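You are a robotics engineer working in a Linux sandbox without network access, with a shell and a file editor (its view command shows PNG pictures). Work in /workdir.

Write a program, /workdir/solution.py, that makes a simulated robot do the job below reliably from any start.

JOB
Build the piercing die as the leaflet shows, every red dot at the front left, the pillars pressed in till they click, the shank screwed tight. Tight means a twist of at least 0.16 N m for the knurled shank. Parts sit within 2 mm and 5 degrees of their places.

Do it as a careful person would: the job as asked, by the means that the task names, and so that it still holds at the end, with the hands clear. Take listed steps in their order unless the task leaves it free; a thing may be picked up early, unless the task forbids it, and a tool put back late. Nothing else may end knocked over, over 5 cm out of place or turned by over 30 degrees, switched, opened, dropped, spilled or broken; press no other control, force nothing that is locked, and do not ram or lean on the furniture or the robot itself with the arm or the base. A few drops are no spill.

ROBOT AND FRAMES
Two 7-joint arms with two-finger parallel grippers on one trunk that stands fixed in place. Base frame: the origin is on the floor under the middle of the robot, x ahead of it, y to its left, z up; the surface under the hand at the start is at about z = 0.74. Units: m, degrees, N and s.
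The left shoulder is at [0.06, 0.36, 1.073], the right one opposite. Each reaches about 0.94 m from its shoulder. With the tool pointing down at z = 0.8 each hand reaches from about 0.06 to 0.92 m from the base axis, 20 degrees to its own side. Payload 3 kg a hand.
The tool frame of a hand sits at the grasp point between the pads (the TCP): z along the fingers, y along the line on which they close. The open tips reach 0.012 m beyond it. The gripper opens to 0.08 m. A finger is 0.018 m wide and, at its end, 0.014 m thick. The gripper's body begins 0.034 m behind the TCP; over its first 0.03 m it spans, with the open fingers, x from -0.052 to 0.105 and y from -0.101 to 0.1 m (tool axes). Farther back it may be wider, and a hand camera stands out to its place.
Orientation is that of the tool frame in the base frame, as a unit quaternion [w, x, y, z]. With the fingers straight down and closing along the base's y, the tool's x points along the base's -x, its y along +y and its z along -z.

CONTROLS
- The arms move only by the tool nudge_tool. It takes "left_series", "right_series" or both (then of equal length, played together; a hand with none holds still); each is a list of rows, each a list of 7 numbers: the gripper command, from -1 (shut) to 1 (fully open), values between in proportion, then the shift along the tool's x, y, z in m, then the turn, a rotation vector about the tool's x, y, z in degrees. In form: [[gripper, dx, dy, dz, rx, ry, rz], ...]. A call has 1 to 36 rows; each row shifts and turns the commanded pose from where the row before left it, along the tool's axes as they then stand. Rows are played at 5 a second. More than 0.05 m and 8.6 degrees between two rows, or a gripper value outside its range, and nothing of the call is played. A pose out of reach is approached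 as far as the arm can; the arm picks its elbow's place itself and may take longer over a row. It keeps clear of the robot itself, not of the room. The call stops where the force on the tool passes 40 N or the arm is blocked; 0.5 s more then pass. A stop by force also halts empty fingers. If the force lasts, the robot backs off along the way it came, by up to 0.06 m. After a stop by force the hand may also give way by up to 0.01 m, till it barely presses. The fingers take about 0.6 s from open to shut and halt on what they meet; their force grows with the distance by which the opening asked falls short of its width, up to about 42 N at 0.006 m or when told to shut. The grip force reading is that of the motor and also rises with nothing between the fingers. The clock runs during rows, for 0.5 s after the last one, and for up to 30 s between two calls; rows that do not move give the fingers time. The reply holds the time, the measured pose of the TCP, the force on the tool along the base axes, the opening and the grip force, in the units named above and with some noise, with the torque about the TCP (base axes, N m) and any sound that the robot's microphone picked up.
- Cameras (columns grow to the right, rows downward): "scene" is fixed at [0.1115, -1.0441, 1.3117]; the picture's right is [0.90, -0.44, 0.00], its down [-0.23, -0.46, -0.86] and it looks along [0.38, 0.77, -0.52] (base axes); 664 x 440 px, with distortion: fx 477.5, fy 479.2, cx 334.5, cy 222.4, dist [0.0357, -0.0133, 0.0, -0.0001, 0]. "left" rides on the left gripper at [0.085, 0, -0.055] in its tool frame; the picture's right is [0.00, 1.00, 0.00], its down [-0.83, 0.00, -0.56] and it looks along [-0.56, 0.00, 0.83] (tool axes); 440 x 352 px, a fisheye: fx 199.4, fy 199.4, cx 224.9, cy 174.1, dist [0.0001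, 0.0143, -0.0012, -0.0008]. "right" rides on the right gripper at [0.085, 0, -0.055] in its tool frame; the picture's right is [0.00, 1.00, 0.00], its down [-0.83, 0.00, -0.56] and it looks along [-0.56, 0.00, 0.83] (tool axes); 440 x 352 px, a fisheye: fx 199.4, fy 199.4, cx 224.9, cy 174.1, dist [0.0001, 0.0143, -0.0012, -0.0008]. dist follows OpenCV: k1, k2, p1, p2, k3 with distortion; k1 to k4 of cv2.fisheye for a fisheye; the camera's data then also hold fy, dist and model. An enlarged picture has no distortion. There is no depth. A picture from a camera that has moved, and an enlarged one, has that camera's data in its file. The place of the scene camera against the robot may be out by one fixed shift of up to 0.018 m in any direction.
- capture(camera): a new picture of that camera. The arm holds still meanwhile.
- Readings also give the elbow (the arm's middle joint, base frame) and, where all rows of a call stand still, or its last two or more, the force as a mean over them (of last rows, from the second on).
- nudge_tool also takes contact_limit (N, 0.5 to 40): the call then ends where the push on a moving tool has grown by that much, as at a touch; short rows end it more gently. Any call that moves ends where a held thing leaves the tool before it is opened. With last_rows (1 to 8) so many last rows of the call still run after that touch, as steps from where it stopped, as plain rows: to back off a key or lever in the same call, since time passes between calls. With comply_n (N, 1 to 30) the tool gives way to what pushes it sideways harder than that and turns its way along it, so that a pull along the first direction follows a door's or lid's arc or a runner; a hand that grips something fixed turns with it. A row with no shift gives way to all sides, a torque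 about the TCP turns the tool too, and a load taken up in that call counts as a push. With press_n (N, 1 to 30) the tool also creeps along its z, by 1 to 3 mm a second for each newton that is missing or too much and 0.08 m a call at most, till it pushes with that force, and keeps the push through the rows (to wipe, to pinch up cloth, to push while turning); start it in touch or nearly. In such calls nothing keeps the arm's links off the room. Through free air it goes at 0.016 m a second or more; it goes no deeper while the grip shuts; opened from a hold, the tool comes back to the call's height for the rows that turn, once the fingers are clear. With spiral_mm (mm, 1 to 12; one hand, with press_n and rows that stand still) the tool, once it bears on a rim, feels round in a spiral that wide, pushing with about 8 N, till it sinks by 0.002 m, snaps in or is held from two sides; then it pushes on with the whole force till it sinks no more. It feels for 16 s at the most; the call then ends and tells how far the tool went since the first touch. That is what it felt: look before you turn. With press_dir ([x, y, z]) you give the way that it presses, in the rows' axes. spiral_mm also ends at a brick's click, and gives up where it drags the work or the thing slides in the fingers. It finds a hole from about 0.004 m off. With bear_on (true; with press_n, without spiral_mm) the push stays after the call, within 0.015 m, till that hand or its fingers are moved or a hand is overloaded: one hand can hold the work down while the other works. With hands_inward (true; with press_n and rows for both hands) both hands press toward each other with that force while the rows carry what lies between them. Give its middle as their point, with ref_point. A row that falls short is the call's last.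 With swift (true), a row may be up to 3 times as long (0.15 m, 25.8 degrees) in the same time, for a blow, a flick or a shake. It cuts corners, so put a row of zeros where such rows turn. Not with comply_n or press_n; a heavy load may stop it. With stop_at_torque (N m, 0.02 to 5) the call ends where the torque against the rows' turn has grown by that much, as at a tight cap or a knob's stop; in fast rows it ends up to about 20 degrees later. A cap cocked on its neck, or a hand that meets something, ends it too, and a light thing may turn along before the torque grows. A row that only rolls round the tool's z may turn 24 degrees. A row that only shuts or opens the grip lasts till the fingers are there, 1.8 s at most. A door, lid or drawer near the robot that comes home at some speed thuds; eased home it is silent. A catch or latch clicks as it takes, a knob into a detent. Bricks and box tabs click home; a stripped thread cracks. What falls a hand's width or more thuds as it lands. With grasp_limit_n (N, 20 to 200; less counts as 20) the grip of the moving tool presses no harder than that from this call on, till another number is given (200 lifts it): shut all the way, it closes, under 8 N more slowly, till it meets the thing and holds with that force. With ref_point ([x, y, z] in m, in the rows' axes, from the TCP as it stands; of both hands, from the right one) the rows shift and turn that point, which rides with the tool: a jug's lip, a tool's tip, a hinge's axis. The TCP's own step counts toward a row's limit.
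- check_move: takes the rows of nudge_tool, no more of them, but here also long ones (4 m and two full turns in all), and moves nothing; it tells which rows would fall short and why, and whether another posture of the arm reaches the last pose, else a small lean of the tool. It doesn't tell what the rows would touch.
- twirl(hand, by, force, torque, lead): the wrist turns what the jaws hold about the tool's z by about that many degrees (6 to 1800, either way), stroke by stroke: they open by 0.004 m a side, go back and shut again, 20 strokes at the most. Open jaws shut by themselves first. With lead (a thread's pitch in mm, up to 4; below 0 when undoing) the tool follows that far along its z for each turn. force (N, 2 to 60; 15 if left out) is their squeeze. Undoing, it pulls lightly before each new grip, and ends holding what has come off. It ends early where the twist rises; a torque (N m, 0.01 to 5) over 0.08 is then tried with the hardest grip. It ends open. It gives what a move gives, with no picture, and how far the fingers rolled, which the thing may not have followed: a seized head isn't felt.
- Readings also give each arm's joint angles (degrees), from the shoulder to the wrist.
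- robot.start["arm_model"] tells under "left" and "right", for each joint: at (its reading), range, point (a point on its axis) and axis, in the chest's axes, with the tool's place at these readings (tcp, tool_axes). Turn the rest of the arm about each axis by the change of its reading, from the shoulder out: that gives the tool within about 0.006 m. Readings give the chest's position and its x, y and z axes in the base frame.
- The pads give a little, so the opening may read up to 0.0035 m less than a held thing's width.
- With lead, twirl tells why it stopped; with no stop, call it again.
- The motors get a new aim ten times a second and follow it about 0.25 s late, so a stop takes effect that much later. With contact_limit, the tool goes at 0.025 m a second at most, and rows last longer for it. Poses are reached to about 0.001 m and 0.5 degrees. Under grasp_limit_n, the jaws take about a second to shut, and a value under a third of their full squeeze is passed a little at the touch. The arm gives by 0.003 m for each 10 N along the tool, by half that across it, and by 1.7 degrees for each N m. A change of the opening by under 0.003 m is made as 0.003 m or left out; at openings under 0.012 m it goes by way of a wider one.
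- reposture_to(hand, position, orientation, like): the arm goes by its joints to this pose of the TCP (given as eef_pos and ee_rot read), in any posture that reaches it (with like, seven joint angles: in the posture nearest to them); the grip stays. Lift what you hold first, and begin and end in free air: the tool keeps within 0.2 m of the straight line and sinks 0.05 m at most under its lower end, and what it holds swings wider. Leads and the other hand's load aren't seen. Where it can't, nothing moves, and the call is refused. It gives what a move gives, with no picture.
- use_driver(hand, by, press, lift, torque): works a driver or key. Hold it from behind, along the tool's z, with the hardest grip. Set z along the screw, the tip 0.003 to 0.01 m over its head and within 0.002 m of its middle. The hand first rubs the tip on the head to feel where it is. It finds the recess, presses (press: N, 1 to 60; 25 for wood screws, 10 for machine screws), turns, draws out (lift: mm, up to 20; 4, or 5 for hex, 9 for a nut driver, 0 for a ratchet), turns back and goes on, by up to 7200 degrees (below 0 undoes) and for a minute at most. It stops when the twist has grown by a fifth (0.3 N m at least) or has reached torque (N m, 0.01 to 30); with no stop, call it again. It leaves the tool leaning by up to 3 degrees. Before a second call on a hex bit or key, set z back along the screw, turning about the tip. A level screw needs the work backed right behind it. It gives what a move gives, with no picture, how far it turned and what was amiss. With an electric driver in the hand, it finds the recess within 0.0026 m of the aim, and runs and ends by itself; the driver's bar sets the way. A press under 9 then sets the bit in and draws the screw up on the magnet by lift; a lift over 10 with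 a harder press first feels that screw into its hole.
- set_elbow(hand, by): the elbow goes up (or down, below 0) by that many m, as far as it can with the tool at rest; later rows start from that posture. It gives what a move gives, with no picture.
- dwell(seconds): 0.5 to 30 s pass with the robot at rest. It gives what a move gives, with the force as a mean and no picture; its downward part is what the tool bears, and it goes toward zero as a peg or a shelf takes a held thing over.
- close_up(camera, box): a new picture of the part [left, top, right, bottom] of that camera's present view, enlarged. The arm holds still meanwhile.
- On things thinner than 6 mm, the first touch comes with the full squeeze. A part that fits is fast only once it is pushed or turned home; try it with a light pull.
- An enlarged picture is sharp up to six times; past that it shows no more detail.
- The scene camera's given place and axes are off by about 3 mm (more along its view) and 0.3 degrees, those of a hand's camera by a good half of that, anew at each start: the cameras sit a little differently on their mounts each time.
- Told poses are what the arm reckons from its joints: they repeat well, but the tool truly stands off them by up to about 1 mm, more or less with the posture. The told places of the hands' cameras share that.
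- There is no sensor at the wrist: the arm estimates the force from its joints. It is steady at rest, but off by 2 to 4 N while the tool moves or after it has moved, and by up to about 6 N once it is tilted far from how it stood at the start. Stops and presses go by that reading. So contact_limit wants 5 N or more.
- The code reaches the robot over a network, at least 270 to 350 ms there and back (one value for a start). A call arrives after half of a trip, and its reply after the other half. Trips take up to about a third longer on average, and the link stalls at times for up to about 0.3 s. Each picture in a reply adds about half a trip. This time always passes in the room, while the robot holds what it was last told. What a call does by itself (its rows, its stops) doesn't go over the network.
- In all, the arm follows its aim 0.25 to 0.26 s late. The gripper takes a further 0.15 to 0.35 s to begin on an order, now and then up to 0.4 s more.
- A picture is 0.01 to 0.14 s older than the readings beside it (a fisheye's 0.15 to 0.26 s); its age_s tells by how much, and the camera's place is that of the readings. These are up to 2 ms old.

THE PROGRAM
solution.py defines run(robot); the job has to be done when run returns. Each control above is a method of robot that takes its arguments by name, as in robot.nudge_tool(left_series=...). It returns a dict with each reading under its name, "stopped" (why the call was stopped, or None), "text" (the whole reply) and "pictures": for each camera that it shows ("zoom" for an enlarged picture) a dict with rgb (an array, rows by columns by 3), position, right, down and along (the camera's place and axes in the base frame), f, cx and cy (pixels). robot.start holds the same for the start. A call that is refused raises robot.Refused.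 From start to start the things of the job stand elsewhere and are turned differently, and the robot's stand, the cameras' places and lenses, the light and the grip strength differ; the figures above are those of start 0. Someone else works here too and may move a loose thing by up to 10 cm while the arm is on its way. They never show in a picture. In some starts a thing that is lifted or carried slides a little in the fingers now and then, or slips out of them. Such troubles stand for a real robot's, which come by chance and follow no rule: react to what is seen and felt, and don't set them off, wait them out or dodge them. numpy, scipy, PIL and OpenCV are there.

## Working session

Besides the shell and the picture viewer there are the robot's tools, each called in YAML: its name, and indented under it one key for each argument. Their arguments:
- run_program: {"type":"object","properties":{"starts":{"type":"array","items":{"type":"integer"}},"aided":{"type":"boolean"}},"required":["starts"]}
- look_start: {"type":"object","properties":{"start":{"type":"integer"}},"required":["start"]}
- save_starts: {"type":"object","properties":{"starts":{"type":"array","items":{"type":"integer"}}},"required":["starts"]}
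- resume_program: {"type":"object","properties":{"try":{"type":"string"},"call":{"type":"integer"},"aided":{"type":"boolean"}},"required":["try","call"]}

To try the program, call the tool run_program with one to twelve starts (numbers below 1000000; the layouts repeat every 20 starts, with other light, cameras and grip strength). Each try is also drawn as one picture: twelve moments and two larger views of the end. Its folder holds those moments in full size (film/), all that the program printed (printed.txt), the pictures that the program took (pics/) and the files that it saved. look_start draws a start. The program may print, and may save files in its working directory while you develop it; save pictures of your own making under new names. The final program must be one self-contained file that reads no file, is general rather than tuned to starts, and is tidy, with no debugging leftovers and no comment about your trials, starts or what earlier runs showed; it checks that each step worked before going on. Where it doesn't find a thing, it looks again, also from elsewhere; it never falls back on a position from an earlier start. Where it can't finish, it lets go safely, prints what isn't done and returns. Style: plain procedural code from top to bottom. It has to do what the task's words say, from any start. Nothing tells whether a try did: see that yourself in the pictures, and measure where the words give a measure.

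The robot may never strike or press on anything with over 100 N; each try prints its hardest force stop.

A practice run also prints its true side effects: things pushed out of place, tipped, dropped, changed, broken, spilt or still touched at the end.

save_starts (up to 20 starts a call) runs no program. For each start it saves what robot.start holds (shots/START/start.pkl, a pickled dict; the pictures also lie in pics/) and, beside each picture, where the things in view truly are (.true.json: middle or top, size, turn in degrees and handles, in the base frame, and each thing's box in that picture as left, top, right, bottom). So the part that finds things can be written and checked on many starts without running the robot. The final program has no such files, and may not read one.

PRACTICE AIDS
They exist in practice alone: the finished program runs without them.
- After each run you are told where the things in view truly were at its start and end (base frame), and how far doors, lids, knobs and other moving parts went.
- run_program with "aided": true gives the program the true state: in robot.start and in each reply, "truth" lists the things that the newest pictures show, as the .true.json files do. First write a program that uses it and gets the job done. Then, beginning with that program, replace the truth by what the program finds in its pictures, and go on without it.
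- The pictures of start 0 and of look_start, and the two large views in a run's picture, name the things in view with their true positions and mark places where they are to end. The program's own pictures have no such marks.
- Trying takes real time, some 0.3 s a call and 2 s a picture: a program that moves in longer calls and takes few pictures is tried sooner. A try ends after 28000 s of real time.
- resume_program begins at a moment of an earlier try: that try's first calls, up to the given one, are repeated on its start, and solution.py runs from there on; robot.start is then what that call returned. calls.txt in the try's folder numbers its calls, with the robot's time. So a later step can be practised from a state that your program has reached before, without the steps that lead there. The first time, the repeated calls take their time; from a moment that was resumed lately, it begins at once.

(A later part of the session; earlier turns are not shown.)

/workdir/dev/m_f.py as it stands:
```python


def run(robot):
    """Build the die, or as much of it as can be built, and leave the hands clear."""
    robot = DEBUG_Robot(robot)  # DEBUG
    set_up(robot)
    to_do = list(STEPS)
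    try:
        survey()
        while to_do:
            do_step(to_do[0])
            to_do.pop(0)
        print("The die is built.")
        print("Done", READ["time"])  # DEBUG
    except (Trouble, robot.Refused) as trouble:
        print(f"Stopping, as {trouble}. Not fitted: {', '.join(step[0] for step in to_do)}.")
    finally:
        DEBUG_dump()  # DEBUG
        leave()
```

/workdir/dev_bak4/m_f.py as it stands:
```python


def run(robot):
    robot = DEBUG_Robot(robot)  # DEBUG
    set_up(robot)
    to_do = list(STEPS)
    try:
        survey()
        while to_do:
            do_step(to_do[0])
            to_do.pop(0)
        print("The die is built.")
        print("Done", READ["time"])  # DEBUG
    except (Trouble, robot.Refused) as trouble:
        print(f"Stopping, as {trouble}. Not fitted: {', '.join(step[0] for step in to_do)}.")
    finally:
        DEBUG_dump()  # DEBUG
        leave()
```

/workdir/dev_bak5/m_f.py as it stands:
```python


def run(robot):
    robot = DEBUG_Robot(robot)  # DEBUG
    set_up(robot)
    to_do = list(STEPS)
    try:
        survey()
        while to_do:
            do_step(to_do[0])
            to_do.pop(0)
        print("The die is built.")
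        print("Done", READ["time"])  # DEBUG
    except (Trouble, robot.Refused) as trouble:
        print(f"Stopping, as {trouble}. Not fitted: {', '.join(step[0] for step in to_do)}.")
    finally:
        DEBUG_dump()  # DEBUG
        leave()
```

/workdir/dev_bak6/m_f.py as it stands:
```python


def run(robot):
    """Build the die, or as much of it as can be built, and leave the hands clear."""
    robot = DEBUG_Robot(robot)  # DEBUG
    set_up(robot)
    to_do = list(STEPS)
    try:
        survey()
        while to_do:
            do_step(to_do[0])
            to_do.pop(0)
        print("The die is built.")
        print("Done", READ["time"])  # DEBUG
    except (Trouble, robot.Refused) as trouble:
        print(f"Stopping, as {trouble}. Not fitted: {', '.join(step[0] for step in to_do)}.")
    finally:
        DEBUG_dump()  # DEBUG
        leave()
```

```bash
cd /workdir/dev; ls; wc -l s*.py m_f.py; cat s8b*.py
```

```text
build.sh
data.py
dbg.py
e1.py
e2.py
e3.py
e4.py
edge.py
final.sh
fit0.py
fm.py
idx.py
ins.py
lg.sh
lib0.py
m1.py
m2.py
m3.py
m4.py
m5.py
m_1.py
m_a.py
m_d.py
m_f.py
m_r.py
m_t.py
mem.py
mix.py
mkres.py
ortho.py
prof.py
prog.py
s1.py
s2.py
s3.py
s3b.py
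s4.py
s5.py
s6.py
s7.py
s7b.py
s8.py
s8b.py
s8c.py
same.py
show.py
st.py
sub.py
t.py
t1.py
t10.py
t2.py
t3.py
t4.py
t5.py
t6.py
t7.py
t8.py
t9.py
tl.py
tlk.py
tp.py
ts.py
ts2.py
ts3.py
ts4.py
tsv.py
tv.py
v.py
    85 s1.py
   198 s2.py
   175 s3.py
    61 s3b.py
   168 s4.py
   292 s5.py
   127 s6.py
   110 s7.py
   271 s7b.py
   229 s8.py
   441 s8b.py
   205 s8c.py
     4 same.py
    17 show.py
     5 st.py
     2 sub.py
    19 m_f.py
  2409 total
# ---------------------------------------------------------------- taking

def snapshot(hand, thing, margin=6 * MM):
    return photo(hand, np.vstack([around(corner, margin) for corner in corners_of(thing)]))


def rename(thing, kind):
    """Let the thing change names with a doubtful one of this kind. Returns whether it did."""
    others = [other for other in LOST + THINGS
              if other["kind"] == kind != thing["kind"] and other["state"] == "loose" and not other.get("sure")]
    if others:
        print(f"What was taken for the {thing['kind']} is the {kind}.")
        others[0].update(SHAPES[thing["kind"]], kind=thing["kind"], sought=False)
        thing.update(SHAPES[kind], kind=kind)
    return bool(others)


def size_seen(thing, pictures):
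    """Which of the buttons or punches a standing one looks like."""
    rated = [(0.3, thing["kind"])]
    for kind in [size + " " + last_word(thing) for size in SIZES]:
        score = fit([new_thing(kind, thing["pose"])], pictures, [2, 2, 0, 0, 0, 0], reach=1.5 * MM)
        rated.append((score * (1.5 if kind == thing["kind"] else 1), kind))
    print("  size", [round(score, 2) for score, _ in rated[1:]])  # DEBUG
    return max(rated)[1]


def ring_seen(thing, picture):
    """Whether a collar or spring looks like the one or the other: the brightness swings over a spring's coils."""
    eye = apply(inv(thing["pose"]), picture["pose"][:3, 3])
    angles = np.arctan2(eye[1], eye[0]) + np.radians([-30, -15, 0, 15, 30])
    points = np.array([(14.5 * np.cos(angle), 14.5 * np.sin(angle), z) for angle in angles for z in range(4, 27)])
    points = apply(thing["pose"], points * MM)
    light = np.where(in_sight(picture, points, thing), colours_at(picture, points)[:, 1], np.nan)
    light = light.reshape(len(angles), -1)
    swings = np.abs(2 * light[:, 3:-3] - light[:, 6:] - light[:, :-6])
    swings = swings[np.isfinite(swings)]
    print("  ripple", len(swings), len(swings) and round(np.median(swings), 3))  # DEBUG
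    too_steep = np.hypot(*eye[:2]) < 0.65 * abs(eye[2] - thing["height"] / 2)
    if len(swings) < 30 or too_steep:
        return thing["kind"]
    thing["sure"] = True
    return "spring" if np.median(swings) > 0.075 else "collar"


def locate(thing, pictures, reach):
    """Fit a thing to the pictures, looking this far round. Raises if the last one does not show it there."""
    before = thing["pose"]
    best_pose(thing, pictures[-1:], grid_poses(before, reach, reach / 10), reach / 8)
    if thing["kind"].startswith(SIZES) and not (is_lying(thing) or thing.get("sure")):
        if rename(thing, size_seen(thing, pictures)):
            raise Trouble("the parts were mixed up")
    play = [2, 2, 0.6, 0, 0, 0 if thing["round"] else 2] if is_level(thing) else [2, 2, 1, 1.5, 1.5, 2]
    fit([thing], pictures, play, pivot=shift(*middle_of(thing)), reach=1.0 * MM if is_level(thing) else 2 * MM)
    score = fit([thing], pictures[-1:], [0.1, 0.1, 0, 0, 0, 0])
    if is_lying(thing):
        score *= 0.5 + overlap(thing, pictures[-1:])
    print("  look", round(score, 2), DEBUG_six(inv(before) @ thing["pose"]))  # DEBUG
    DEBUG_mark("look " + thing["kind"], thing)  # DEBUG
    if score < 0.22:
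        thing["pose"] = before
        lose(thing)
        raise Trouble(f"the {thing['kind']} is not where it was")


def check_dot(thing, picture):
    """Make sure that a plate's red dot is not at its other end."""
    if "dot" in thing and not thing["overturned"]:
        dots = apply(thing["pose"], [thing["dot"], thing["dot"] * [-1, -1, 1]])
        seen, (red, green, _) = in_sight(picture, dots, thing), colours_at(picture, dots).T
        print("  dot", seen, (red - green).round(2))  # DEBUG
        if seen[1] and red[1] - green[1] > 0.1 and not (seen[0] and red[0] - green[0] > 0.05):
            thing["pose"] = thing["pose"] @ turn("z", 180)
            raise Trouble(f"the {thing['kind']} lies the other way round")


def check_neighbours(hand, thing):
    """Make sure that the loose things round this one still stand where they did."""
    others = [other for other in THINGS if other["state"] == "loose" and other is not thing
              and norm(other["pose"][:3, 3] - thing["pose"][:3, 3]) < 0.1 + other["radius"]]
    if others:
        picture = photo(hand, np.vstack([corners_of(other) for other in others + [thing]]))
        for other in others:
            if len(edges_in(picture, other)) > 0.6 * len(other["edges"]):
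                before = other["pose"]
                score = fit([other], [picture], [2, 2, 0, 0, 0, 1], pivot=shift(*middle_of(other)), reach=3 * MM)
                print("  neighbour", other["kind"], round(score, 2), DEBUG_six(inv(before) @ other["pose"])[:2])  # DEBUG
                DEBUG_mark("neighbours", *others)  # DEBUG
                other["pose"] = before
                if score < 0.15:
                    lose(other)
                    raise Trouble(f"the {other['kind']} has been moved")


def close_on(hand, thing, grip, width):
    """Shut the fingers on a thing that is to lie in them like this. Returns whether it is there."""
    set_gap(hand, 0.0)
    excess = READ[hand + "_width"] + 1.0 * MM - width
    if thing["kind"].startswith(SIZES) and width < thing["height"]:
        step = {"button": 3 * MM, "punch": 2 * MM}[last_word(thing)]
        size = SIZES.index(thing["kind"].split()[0]) + round(excess / step)
        if 0 <= size < len(SIZES) and rename(thing, SIZES[size] + " " + last_word(thing)):
            excess = 0.0
        thing["sure"] = abs(excess) < step / 2
    if abs(excess) > 3.5 * MM:
        return False
    ARM[hand].update(held=thing, grip=grip, width=READ[hand + "_width"], sight=None, misses=0)
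    thing["state"] = "held"
    return True


def take(plan):
    """Grip the thing as planned and lift it."""
    hand, thing = plan["hand"], plan["thing"]
    arm = ARM[hand]
    print("take", thing["kind"], DEBUG_plan(plan))  # DEBUG
    park(OTHER[hand])
    if is_askew(hand):
        park(hand)
    thing["pose"], approach = plan["frame"], inv(plan["frame"]) @ plan["take"]
    tips = apply(plan["take"], hand_skin(0.04)[:2 * len(FINGER_SKIN)])[:, 2].min()
    depth = corners_of(thing)[:, 2].max() - tips
    arm["gap"] = min(plan["gap"], 0.08)
    travel(hand, lifted(plan["take"], depth + 0.06))
    pictures = [snapshot(hand, thing, 14 * MM)]
    locate(thing, pictures, 8 * MM)
    check_dot(thing, pictures[0])
    check_neighbours(hand, thing)
    if move(hand, lifted(thing["pose"] @ approach, depth + 8 * MM), step=0.015, contact_limit=12):
        arm["failed"].append(plan["take"])
        raise Trouble(f"the hand met something above the {thing['kind']}")
    pictures.append(snapshot(hand, thing))
    locate(thing, pictures, 3 * MM)
    if thing["kind"] in ("collar", "spring") and rename(thing, ring_seen(thing, pictures[-1])):
        raise Trouble("the parts were mixed up")
    goal = thing["pose"] @ approach
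    if move(hand, goal, step=0.005, contact_limit=9) and measured(hand)[2, 3] > goal[2, 3] + 3 * MM:
        arm["failed"].append(goal)
        lose(thing)
        raise Trouble(f"the fingers met something beside the {thing['kind']}")
    grip, miss = inv(plan["grip"]), apply(inv(goal), measured(hand)[:3, 3])
    thing["stood"] = thing["pose"]
    if not close_on(hand, thing, shift(-miss[0], 0, -miss[2]) @ grip, plan["width"]):
        lose(thing)
        raise Trouble(f"the fingers did not close on the {thing['kind']}")
    check_hold(hand)
    rises = (rise for rise in np.arange(0.016, 0.06, 0.004) if room_for(hand, lifted(arm["aim"], rise)) > 12 * MM)
    move(hand, lifted(arm["aim"], next(rises, 0.06)), step=0.01)


def drag(thing, hand, pose, way):
    """Pull the thing along the bench under the shut finger tips."""
    arm, before = ARM[hand], middle_of(thing)
    print("drag", thing["kind"], hand, DEBUG_six(pose), way, READ["time"])  # DEBUG
    park(OTHER[hand])
    set_gap(hand, 0.0)
    travel(hand, lifted(pose, 0.05))
    locate(thing, [snapshot(hand, thing, 14 * MM)], 8 * MM)
    pose = shift(*(middle_of(thing) - before)) @ pose
    move(hand, lifted(pose, 10 * MM), step=0.01, contact_limit=9)
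    move(hand, lifted(pose, -6 * MM), step=0.002, contact_limit=7)
    pressing = lifted(arm["aim"], -(3 if thing["round"] else 5.5) * MM)
    move(hand, pressing, shift(*way) @ pressing, step=0.003, contact_limit=32)
    print("  dragged", force_on(hand), ((measured(hand) - pressing)[:3, 3] * 1000).round(1))  # DEBUG
    move(hand, lifted(arm["aim"], 0.05), step=0.01)
    thing["pose"] = shift(*way) @ thing["pose"]
    thing.pop("stood", None)
    lose(thing)


def check_hold(hand):
    """See how the thing sits between the fingers."""
    arm = ARM[hand]
    thing, before = arm["held"], arm["grip"]
    thing["pose"] = measured(hand) @ before
    picture = snapshot(hand, thing, 10 * MM)
    tool = picture["tool"]
    thing["pose"] = tool @ before
    score = fit([thing], [picture], [0.7, 0.7, 0.7, 0.3, 0.5, 0.3], pivot=tool, reach=1.2 * MM)
    if arm["sight"] and score < 0.8 * arm["sight"]:
        steady, kept = score, thing["pose"]
        poses = [tool @ shift(x, 0, z) @ turn("y", pitch) @ before for pitch in np.arange(-21, 21.1, 1.5)
                 for x in np.arange(-4, 4.1) * MM for z in np.arange(-4, 20.1) * MM]
        best_pose(thing, [picture], np.array(poses), 0.8 * MM)
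        score = fit([thing], [picture], [2, 0.5, 2, 0.3, 3, 0.3], pivot=tool, reach=1.2 * MM)
        print("  slid?", round(steady, 2), round(score, 2), DEBUG_six(inv(tool) @ thing["pose"] @ inv(before)))  # DEBUG
        if score < 1.15 * steady:
            score, thing["pose"] = steady, kept
    arm["grip"] = inv(tool) @ thing["pose"]
    arm["sight"] = arm["sight"] or score
    print("  hold", round(score, 2), DEBUG_six(arm["grip"] @ inv(before)), READ[hand + "_width"])  # DEBUG
    DEBUG_mark("hold", thing)  # DEBUG


def let_go(hand):
    arm = ARM[hand]
    arm["held"] = None
    set_gap(hand, arm["width"] + 9 * MM)


def hand_over(hand):
    """Pass a fallen part to the other hand, which takes it by its top. Returns whether it could."""
    arm, other = ARM[hand], OTHER[hand]
    thing, meeting = arm["held"], plan_meeting(hand)
    if not meeting:
        return False
    print("hand over", hand, DEBUG_six(meeting[0]), DEBUG_six(inv(arm["grip"]) @ inv(meeting[0]) @ meeting[1]), READ["time"])  # DEBUG
    DEBUG_state("meet")  # DEBUG
    grip = inv(meeting[1]) @ meeting[0] @ arm["grip"]
    travel(hand, meeting[0])
    check_hold(hand)
    goal = thing["pose"] @ inv(grip)
    ARM[other]["gap"] = thing["width"] + 14 * MM
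    reposture(other, lifted(goal @ shift(z=-0.06), 1.0 - goal[2, 3]))
    travel(other, goal @ shift(z=-0.06))
    stopped = move(other, goal, step=0.006, contact_limit=8)
    if stopped or not close_on(other, thing, grip, thing["width"]):
        set_gap(other, thing["width"] + 14 * MM)
        move(other, goal @ shift(z=-0.06), step=0.01)
        park(other)
        return False
    let_go(hand)
    move(hand, arm["aim"] @ shift(z=-0.06), step=0.01)
    park(hand)
    if thing["overturned"]:
        ARM[other].update(grip=flipped(thing, grip), misses=2)
        thing.update(face_up(thing))
    check_hold(other)
    return True


# ---------------------------------------------------------------- seating

def seat_of(step):
    return known("lower shoe")[0]["pose"] @ shift(*np.array(step[1:4]) * MM)


def move_die(pose):
    """Take the lower shoe, with all that is on it, to be at this pose."""
    shoe = known("lower shoe")[0]
    change = pose @ inv(shoe["pose"])
    for thing in [shoe] + [thing for thing in THINGS if thing["state"] == "fitted"]:
        thing["pose"] = change @ thing["pose"]


def sight_die(hand, pictures):
    """Fit the die, as far as it is built, to this hand's pictures."""
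    shoe = known("lower shoe")[0]
    move_die(ARM[hand]["shoe"])
    guides = [thing for thing in THINGS
              if thing["state"] == "fitted" and (thing["kind"] == "pillar" or not thing["round"])]
    before = shoe["pose"]
    score = fit([shoe] + guides, pictures, [1, 1, 0.5, 0, 0, 0.15])
    for thing in THINGS:
        if thing["state"] == "fitted" and not any(thing is guide for guide in guides):
            thing["pose"] = shoe["pose"] @ inv(before) @ thing["pose"]
    print("  die", round(score, 2), DEBUG_six(inv(before) @ shoe["pose"]))  # DEBUG
    DEBUG_mark("die", shoe, *guides)  # DEBUG
    if score < 0.15:
        raise Trouble("the die does not show clearly")


def height_over(hand, seat):
    return apply(inv(seat), ARM[hand]["held"]["pose"][:3, 3])[2]


def lower_into(hand, seat, goal, entry):
    """Lower the held part step by step to the goal height over its seat, giving way to what pushes it aside."""
    arm = ARM[hand]
    height, stalls = entry + 1.5 * MM, 0
    move(hand, lifted(seat, height) @ inv(arm["grip"]), step=0.003)
    calm = force_on(hand)
    while height > goal and stalls < 8:
        push = force_on(hand) - calm
        print("   in", round(height / MM, 1), push.round(1), DEBUG_six(inv(seat) @ arm["held"]["pose"])[:3].round(1))  # DEBUG
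        if norm(push[:2]) > 1.8:
            seat = shift(*(0.15 * MM * push[:2])) @ seat
        stalls = stalls + 1 if push[2] > 2.5 else 0
        if push[2] < 2.5 + 2 * max(stalls - 1, 0):
            height = max(height - (1.2 * MM if height > entry - 6 * MM or stalls else 6 * MM), goal)
        move(hand, lifted(seat, height) @ inv(arm["grip"]), step=0.003, trust=0)
    print("   end", round(height / MM, 1), (force_on(hand) - calm).round(1), DEBUG_six(inv(seat) @ arm["held"]["pose"])[:3].round(1))  # DEBUG
    return height_over(hand, seat) < max(goal, 0) + 2.5 * MM


def press_home(hand):
    """Press the held pillar down till it clicks."""
    arm = ARM[hand]
    down = (-arm["aim"][2, :3]).tolist()
    if "snap" not in arm["heard"]:
        move(hand, arm["aim"], rest=10, press_n=30, press_dir=down)
    for step in (1 * MM, 3 * MM, 6 * MM):
        if "snap" not in arm["heard"]:
            move(hand, lifted(arm["aim"], -24 * MM), step=step)
    return "snap" in arm["heard"]


def twirl(hand, degrees, torque):
    """Turn the shank, which the open fingers then let go of. Returns why that ended, or an empty text."""
    reply = note(ROBOT.twirl(hand=hand, by=degrees, lead=1.5 * np.sign(degrees), torque=torque, force=20))
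    ARM[hand].update(aim=measured(hand), gap=READ[hand + "_width"], held=None)
    print("  twirl", DEBUG_short(reply).split("right_grip_force")[-1], DEBUG_six(measured(hand))[:3], force_on(hand))  # DEBUG
    return reply["stopped"] or ""


def screw_tight(hand):
    """Turn the shank in till the twist is well over what is asked. Returns whether it got there."""
    for _ in range(4):
        stopped = twirl(hand, 1080, 0.25)
        if stopped:
            return "torque asked" in stopped
    return False


def insert(hand, step, seat, fall):
    """Bring the held part to its seat in the die and let go of it."""
    arm = ARM[hand]
    thing, spin, entry = arm["held"], inv(seat_of(step)) @ seat, (step[4] - step[3]) * MM
    print("put", step, hand, round(yaw_of(seat @ inv(arm["grip"]))), fall, READ["time"], len(DEBUG_LOG))  # DEBUG
    move_die(arm["shoe"])
    travel(hand, lifted(seat_of(step) @ spin @ inv(arm["grip"]), entry + 22 * MM))
    pictures = []
    for height in (6 * MM, None):
        check_hold(hand)
        pictures.append(photo(hand, around(lifted(seat_of(step), entry)[:3, 3], 0.05 if thing["round"] else 0.12)))
        sight_die(hand, pictures)
        if height:
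            move(hand, lifted(seat_of(step) @ spin @ inv(arm["grip"]), entry + height), step=0.01)
    seat = seat_of(step) @ spin
    DEBUG_state("seat")  # DEBUG
    arm["heard"] = ""
    went = lower_into(hand, seat, 6 * MM if thing["kind"] == "shank" else fall or -1.5 * MM, entry)
    if not went and height_over(hand, seat) > entry - 5 * MM:
        move(hand, lifted(seat, entry + 8 * MM) @ inv(arm["grip"]), step=0.003)
        arm["misses"] += 1
        raise Trouble(f"the {thing['kind']} did not go in")
    if thing["kind"] == "pillar":
        thing["fast"] = press_home(hand)
        print("  click", thing["fast"], DEBUG_six(inv(seat) @ thing["pose"])[:3])  # DEBUG
    if thing["kind"] == "shank":
        DEBUG_state("screw")  # DEBUG
        thing["fast"] = screw_tight(hand)
    else:
        let_go(hand)


def height_seen(hand, thing, seat, entry):
    """Rise from the part and see how far over its seat it stands. None if it does not show there."""
    pictures, thing["pose"] = [], seat
    for rise in (0.03, 0.05):
        move(hand, lifted(ARM[hand]["aim"], rise), step=rise / 3)
        pictures.append(snapshot(hand, thing, 10 * MM))
        ARM[hand]["gap"] = max(ARM[hand]["gap"], min(thing["width"] + 10 * MM, 0.08))
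    poses = np.array([lifted(seat, z) for z in np.arange(-6 * MM, entry + 4 * MM, 0.5 * MM)])
    best_pose(thing, pictures, poses, 1 * MM)
    rated = []
    for thing["pose"] in (thing["pose"], seat):
        rated.append((fit([thing], pictures, [1, 1, 3, 0, 0, 0 if thing["round"] else 1]), thing["pose"]))
    score, thing["pose"] = max(rated, key=lambda entry: entry[0])
    print("  after", thing["kind"], round(score, 2), DEBUG_six(inv(seat) @ thing["pose"])[:3])  # DEBUG
    DEBUG_mark("after", thing)  # DEBUG
    return thing["pose"][2, 3] - seat[2, 3] if score > 0.22 else None


def tamp(hand, thing, seat):
    """Push the part down with the finger tips. Returns how far over its seat it then stands."""
    arm = ARM[hand]
    tip = np.array([9 * np.clip(-10 * arm["aim"][2, 0], -1, 1), 0, 12]) * MM
    top = apply(seat, [0, 0, thing["solids"][:, 3].max()])
    goals = [shift(*(top + x * MM * seat[:3, 0] - apply(arm["aim"], tip))) @ arm["aim"]
             for x in ((0,) if thing["round"] else (0, 22, -22))]
    goal = max(goals, key=lambda goal: clearance(apply(goal, hand_skin(0)), [thing], 2 * MM))
    set_gap(hand, 0.0)
    move(hand, lifted(goal, max(thing["pose"][2, 3] - seat[2, 3], 0) + 10 * MM), step=0.01, contact_limit=10)
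    move(hand, lifted(goal, -8 * MM), step=0.002, contact_limit=12)
    height = apply(measured(hand), tip)[2] - top[2]
    if thing["kind"] == "pillar" and abs(height) < 4 * MM:
        thing["fast"] = press_home(hand)
    print("  tamp", round(height / MM, 1), thing.get("fast"))  # DEBUG
    move(hand, lifted(arm["aim"], 0.03), step=0.01)
    return height


def screw_on(hand, thing, seat, entry):
    """Take hold of the shank where it stands in the boss and turn it on. Returns how far over its seat it ends."""
    arm = ARM[hand]
    arm["gap"] = thing["width"] + 16 * MM
    goal = tool_pose(top_of(thing) - 16 * MM * UP, yaw_of(arm["aim"]))
    if not move(hand, lifted(goal, 0.04)) and not move(hand, goal, step=0.005, contact_limit=9):
        if thing.get("fast"):
            twirl(hand, -540, 1.0)
        thing["fast"] = screw_tight(hand)
    return height_seen(hand, thing, seat, entry)


def put(hand, step, seat, fall):
    """Fit the held part, then see, and if in doubt feel, that it is home."""
    thing, entry, slipped = ARM[hand]["held"], (step[4] - step[3]) * MM, False
    spin, thing["fast"] = inv(seat_of(step)) @ seat, False
    try:
        insert(hand, step, seat, fall)
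    except Trouble:
        if ARM[hand]["held"] or norm(thing["pose"][:2, 3] - seat[:2, 3]) > 0.02:
            raise
        slipped = True
        regain(thing)
    thing["state"], seat = "fitted", seat_of(step) @ spin
    height = height_seen(hand, thing, seat, entry)
    on_pillar = thing["kind"] in ("collar", "spring")
    for felt in (False, True, True):
        fast = thing["fast"] or thing["kind"] not in ("pillar", "shank")
        if height is None or height < (-10 if on_pillar else -4) * MM:
            thing.update(pose=seat, seat=seat)
            lose(thing)
            raise Trouble(f"the {thing['kind']} is not in its place")
        is_down = height < 7 * MM if on_pillar else abs(height) < 2.2 * MM and (felt or not slipped)
        if fast and is_down:
            thing["pose"] = seat
            return
        if not on_pillar:
            height = screw_on(hand, thing, seat, entry) if thing["kind"] == "shank" else tamp(hand, thing, seat)
    thing.update(state="loose", pose=lifted(seat, height or 0))
    raise Trouble(f"the {thing['kind']} did not go home")


def set_down(hand, seat):
    """Put the held part on the bench in this pose."""
    arm = ARM[hand]
    thing = arm["held"]
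    print("set down", thing["kind"], DEBUG_six(seat), READ["time"])  # DEBUG
    travel(hand, lifted(seat @ inv(arm["grip"]), 0.03))
    check_hold(hand)
    move(hand, lifted(seat, -2 * MM) @ inv(arm["grip"]), step=0.003, contact_limit=7)
    let_go(hand)
    thing.update(state="loose", pose=seat)
    if thing["edgewise"]:
        move(hand, arm["aim"] @ shift(z=-0.03), step=0.005)
        lose(thing)
    move(hand, lifted(arm["aim"], 0.04), step=0.015)
```

```bash
cd /workdir; ls runs | tail -30; ls runs/043_start701 runs/043_start701/pics | head -60; cat runs/043_start701/printed.txt
```

```text
041_start610
041_start611
041_start612
041_start613
041_start614
041_start616
041_start617
041_start619
042_start622
042_start624
042_start628
042_start629
042_start630
042_start631
042_start632
042_start633
042_start639
043_start700
043_start701
043_start703
043_start705
043_start706
043_start707
043_start714
043_start715
043_start716
043_start718
044_start701
044_start705
044_start707
runs/043_start701:
calls.txt
film
film.png
pics
printed.txt
solution.py

runs/043_start701/pics:
000_left.json
000_left.png
000_right.json
000_right.png
000_scene.json
000_scene.png
006_zoom.json
006_zoom.png
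007_zoom.json
007_zoom.png
012_zoom.json
012_zoom.png
013_zoom.json
013_zoom.png
015_zoom.json
015_zoom.png
016_zoom.json
016_zoom.png
019_zoom.json
019_zoom.png
020_zoom.json
020_zoom.png
022_zoom.json
022_zoom.png
023_zoom.json
023_zoom.png
026_zoom.json
026_zoom.png
027_zoom.json
027_zoom.png
031_zoom.json
031_zoom.png
032_zoom.json
032_zoom.png
035_zoom.json
035_zoom.png
036_zoom.json
036_zoom.png
038_zoom.json
038_zoom.png
039_zoom.json
039_zoom.png
042_zoom.json
042_zoom.png
043_zoom.json
043_zoom.png
045_zoom.json
045_zoom.png
046_zoom.json
046_zoom.png
049_zoom.json
What was taken for the small punch is the medium punch.
Trying again, as the small punch is not where it was.
Trying again, as the small punch is not where it was.
Trying again, as the small punch is not where it was.
Trying again, as the small punch is not where it was.
Trying again, as the small punch is not where it was.
Trying again, as the small punch is not where it was.
Trying again, as the small punch is not where it was.
Stopping, as the small punch could not be brought to its place. Not fitted: small punch, medium punch, large punch, upper shoe, shank.
```

```bash
cd /workdir; wc -l runs/043_start701/calls.txt; head -20 runs/043_start701/calls.txt | cut -c1-260; echo ...; tail -150 runs/043_start701/calls.txt | cut -c1-200
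```

```text
2071 runs/043_start701/calls.txt
1 1.7 s nudge_tool
2 3.1 s nudge_tool
3 7.8 s nudge_tool
4 10.1 s nudge_tool
5 10.5 s close_up
6 11.0 s close_up
7 16.1 s nudge_tool
8 21.4 s nudge_tool
9 21.7 s close_up
10 22.3 s close_up
11 25.1 s nudge_tool
12 25.5 s close_up
13 26.0 s close_up
14 29.0 s nudge_tool
15 29.4 s close_up
16 29.9 s close_up
17 32.7 s nudge_tool
18 33.1 s close_up
19 33.6 s close_up
20 36.4 s nudge_tool
...
1922 4517.3 s nudge_tool
1923 4517.7 s close_up
1924 4518.3 s close_up
1925 4521.1 s nudge_tool
1926 4521.5 s close_up
1927 4522.0 s close_up
1928 4524.9 s nudge_tool
1929 4525.2 s close_up
1930 4525.8 s close_up
1931 4528.6 s nudge_tool
1932 4529.0 s close_up
1933 4529.6 s close_up
1934 4534.6 s nudge_tool
1935 4534.9 s close_up
1936 4537.6 s nudge_tool
1937 4538.0 s close_up
1938 4540.2 s nudge_tool
1939 4540.6 s close_up
1940 4546.6 s nudge_tool
1941 4547.0 s close_up
1942 4549.4 s nudge_tool
1943 4549.8 s close_up
1944 4552.2 s nudge_tool
1945 4552.5 s close_up
1946 4558.4 s nudge_tool
1947 4558.8 s close_up
1948 4561.2 s nudge_tool
1949 4561.6 s close_up
1950 4563.8 s nudge_tool
1951 4564.2 s close_up
1952 4569.7 s nudge_tool
1953 4570.1 s close_up
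1954 4572.5 s nudge_tool
1955 4572.9 s close_up
1956 4575.1 s nudge_tool
1957 4575.4 s close_up
1958 4581.2 s nudge_tool
1959 4581.5 s close_up
1960 4584.2 s nudge_tool
1961 4584.6 s close_up
1962 4587.2 s nudge_tool
1963 4587.5 s close_up
1964 4603.3 s nudge_tool
1965 4608.2 s nudge_tool
1966 4608.6 s close_up
1967 4611.2 s nudge_tool
1968 4611.6 s close_up
1969 4616.5 s nudge_tool
1970 4622.4 s nudge_tool
1971 4622.7 s close_up
1972 4634.6 s nudge_tool
1973 4635.0 s close_up
1974 4637.6 s nudge_tool
1975 4638.0 s close_up
1976 4640.6 s nudge_tool
1977 4640.9 s close_up
1978 4657.2 s nudge_tool
1979 4663.1 s nudge_tool
1980 4663.5 s close_up
1981 4664.0 s close_up
1982 4670.1 s nudge_tool
1983 4674.4 s nudge_tool
1984 4674.7 s close_up
1985 4675.2 s close_up
1986 4679.6 s nudge_tool
1987 4682.5 s nudge_tool
1988 4682.9 s close_up
1989 4683.4 s close_up
1990 4686.5 s nudge_tool
1991 4686.9 s close_up
1992 4687.4 s close_up
1993 4690.3 s nudge_tool
1994 4690.7 s close_up
1995 4691.2 s close_up
1996 4697.2 s nudge_tool
1997 4699.5 s nudge_tool
1998 4699.8 s close_up
1999 4700.4 s close_up
2000 4703.2 s nudge_tool
2001 4703.6 s close_up
2002 4704.1 s close_up
2003 4707.0 s nudge_tool
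2004 4707.3 s close_up
2005 4707.9 s close_up
2006 4712.4 s nudge_tool
2007 4718.4 s nudge_tool
2008 4718.8 s close_up
2009 4719.3 s close_up
2010 4722.1 s nudge_tool
2011 4722.5 s close_up
2012 4723.0 s close_up
2013 4725.9 s nudge_tool
2014 4726.3 s close_up
2015 4726.9 s close_up
2016 4729.7 s nudge_tool
2017 4730.1 s close_up
2018 4730.6 s close_up
2019 4733.3 s nudge_tool
2020 4733.6 s close_up
2021 4734.1 s close_up
2022 4739.6 s nudge_tool
2023 4740.0 s close_up
2024 4742.4 s nudge_tool
2025 4742.8 s close_up
2026 4745.1 s nudge_tool
2027 4745.4 s close_up
2028 4751.6 s nudge_tool
2029 4752.0 s close_up
2030 4754.6 s nudge_tool
2031 4754.9 s close_up
2032 4757.1 s nudge_tool
2033 4757.5 s close_up
2034 4763.9 s nudge_tool
2035 4764.3 s close_up
2036 4766.7 s nudge_tool
2037 4767.1 s close_up
2038 4769.3 s nudge_tool
2039 4769.6 s close_up
2040 4775.8 s nudge_tool
2041 4776.2 s close_up
2042 4778.7 s nudge_tool
2043 4779.1 s close_up
2044 4781.4 s nudge_tool
2045 4781.8 s close_up
2046 4787.9 s nudge_tool
2047 4788.3 s close_up
2048 4790.9 s nudge_tool
2049 4791.3 s close_up
2050 4793.9 s nudge_tool
2051 4794.3 s close_up
2052 4808.4 s nudge_tool
2053 4808.7 s close_up
2054 4811.3 s nudge_tool
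2055 4811.7 s close_up
2056 4816.6 s nudge_tool
2057 4822.5 s nudge_tool
2058 4822.9 s close_up
2059 4836.0 s nudge_tool
2060 4836.4 s close_up
2061 4839.1 s nudge_tool
2062 4839.4 s close_up
2063 4842.1 s nudge_tool
2064 4842.5 s close_up
2065 4863.5 s nudge_tool
2066 4863.9 s close_up
2067 4865.8 s nudge_tool
2068 4868.7 s nudge_tool
2069 4876.8 s nudge_tool
2070 4878.8 s nudge_tool
2071 4880.9 s reposture_to
```

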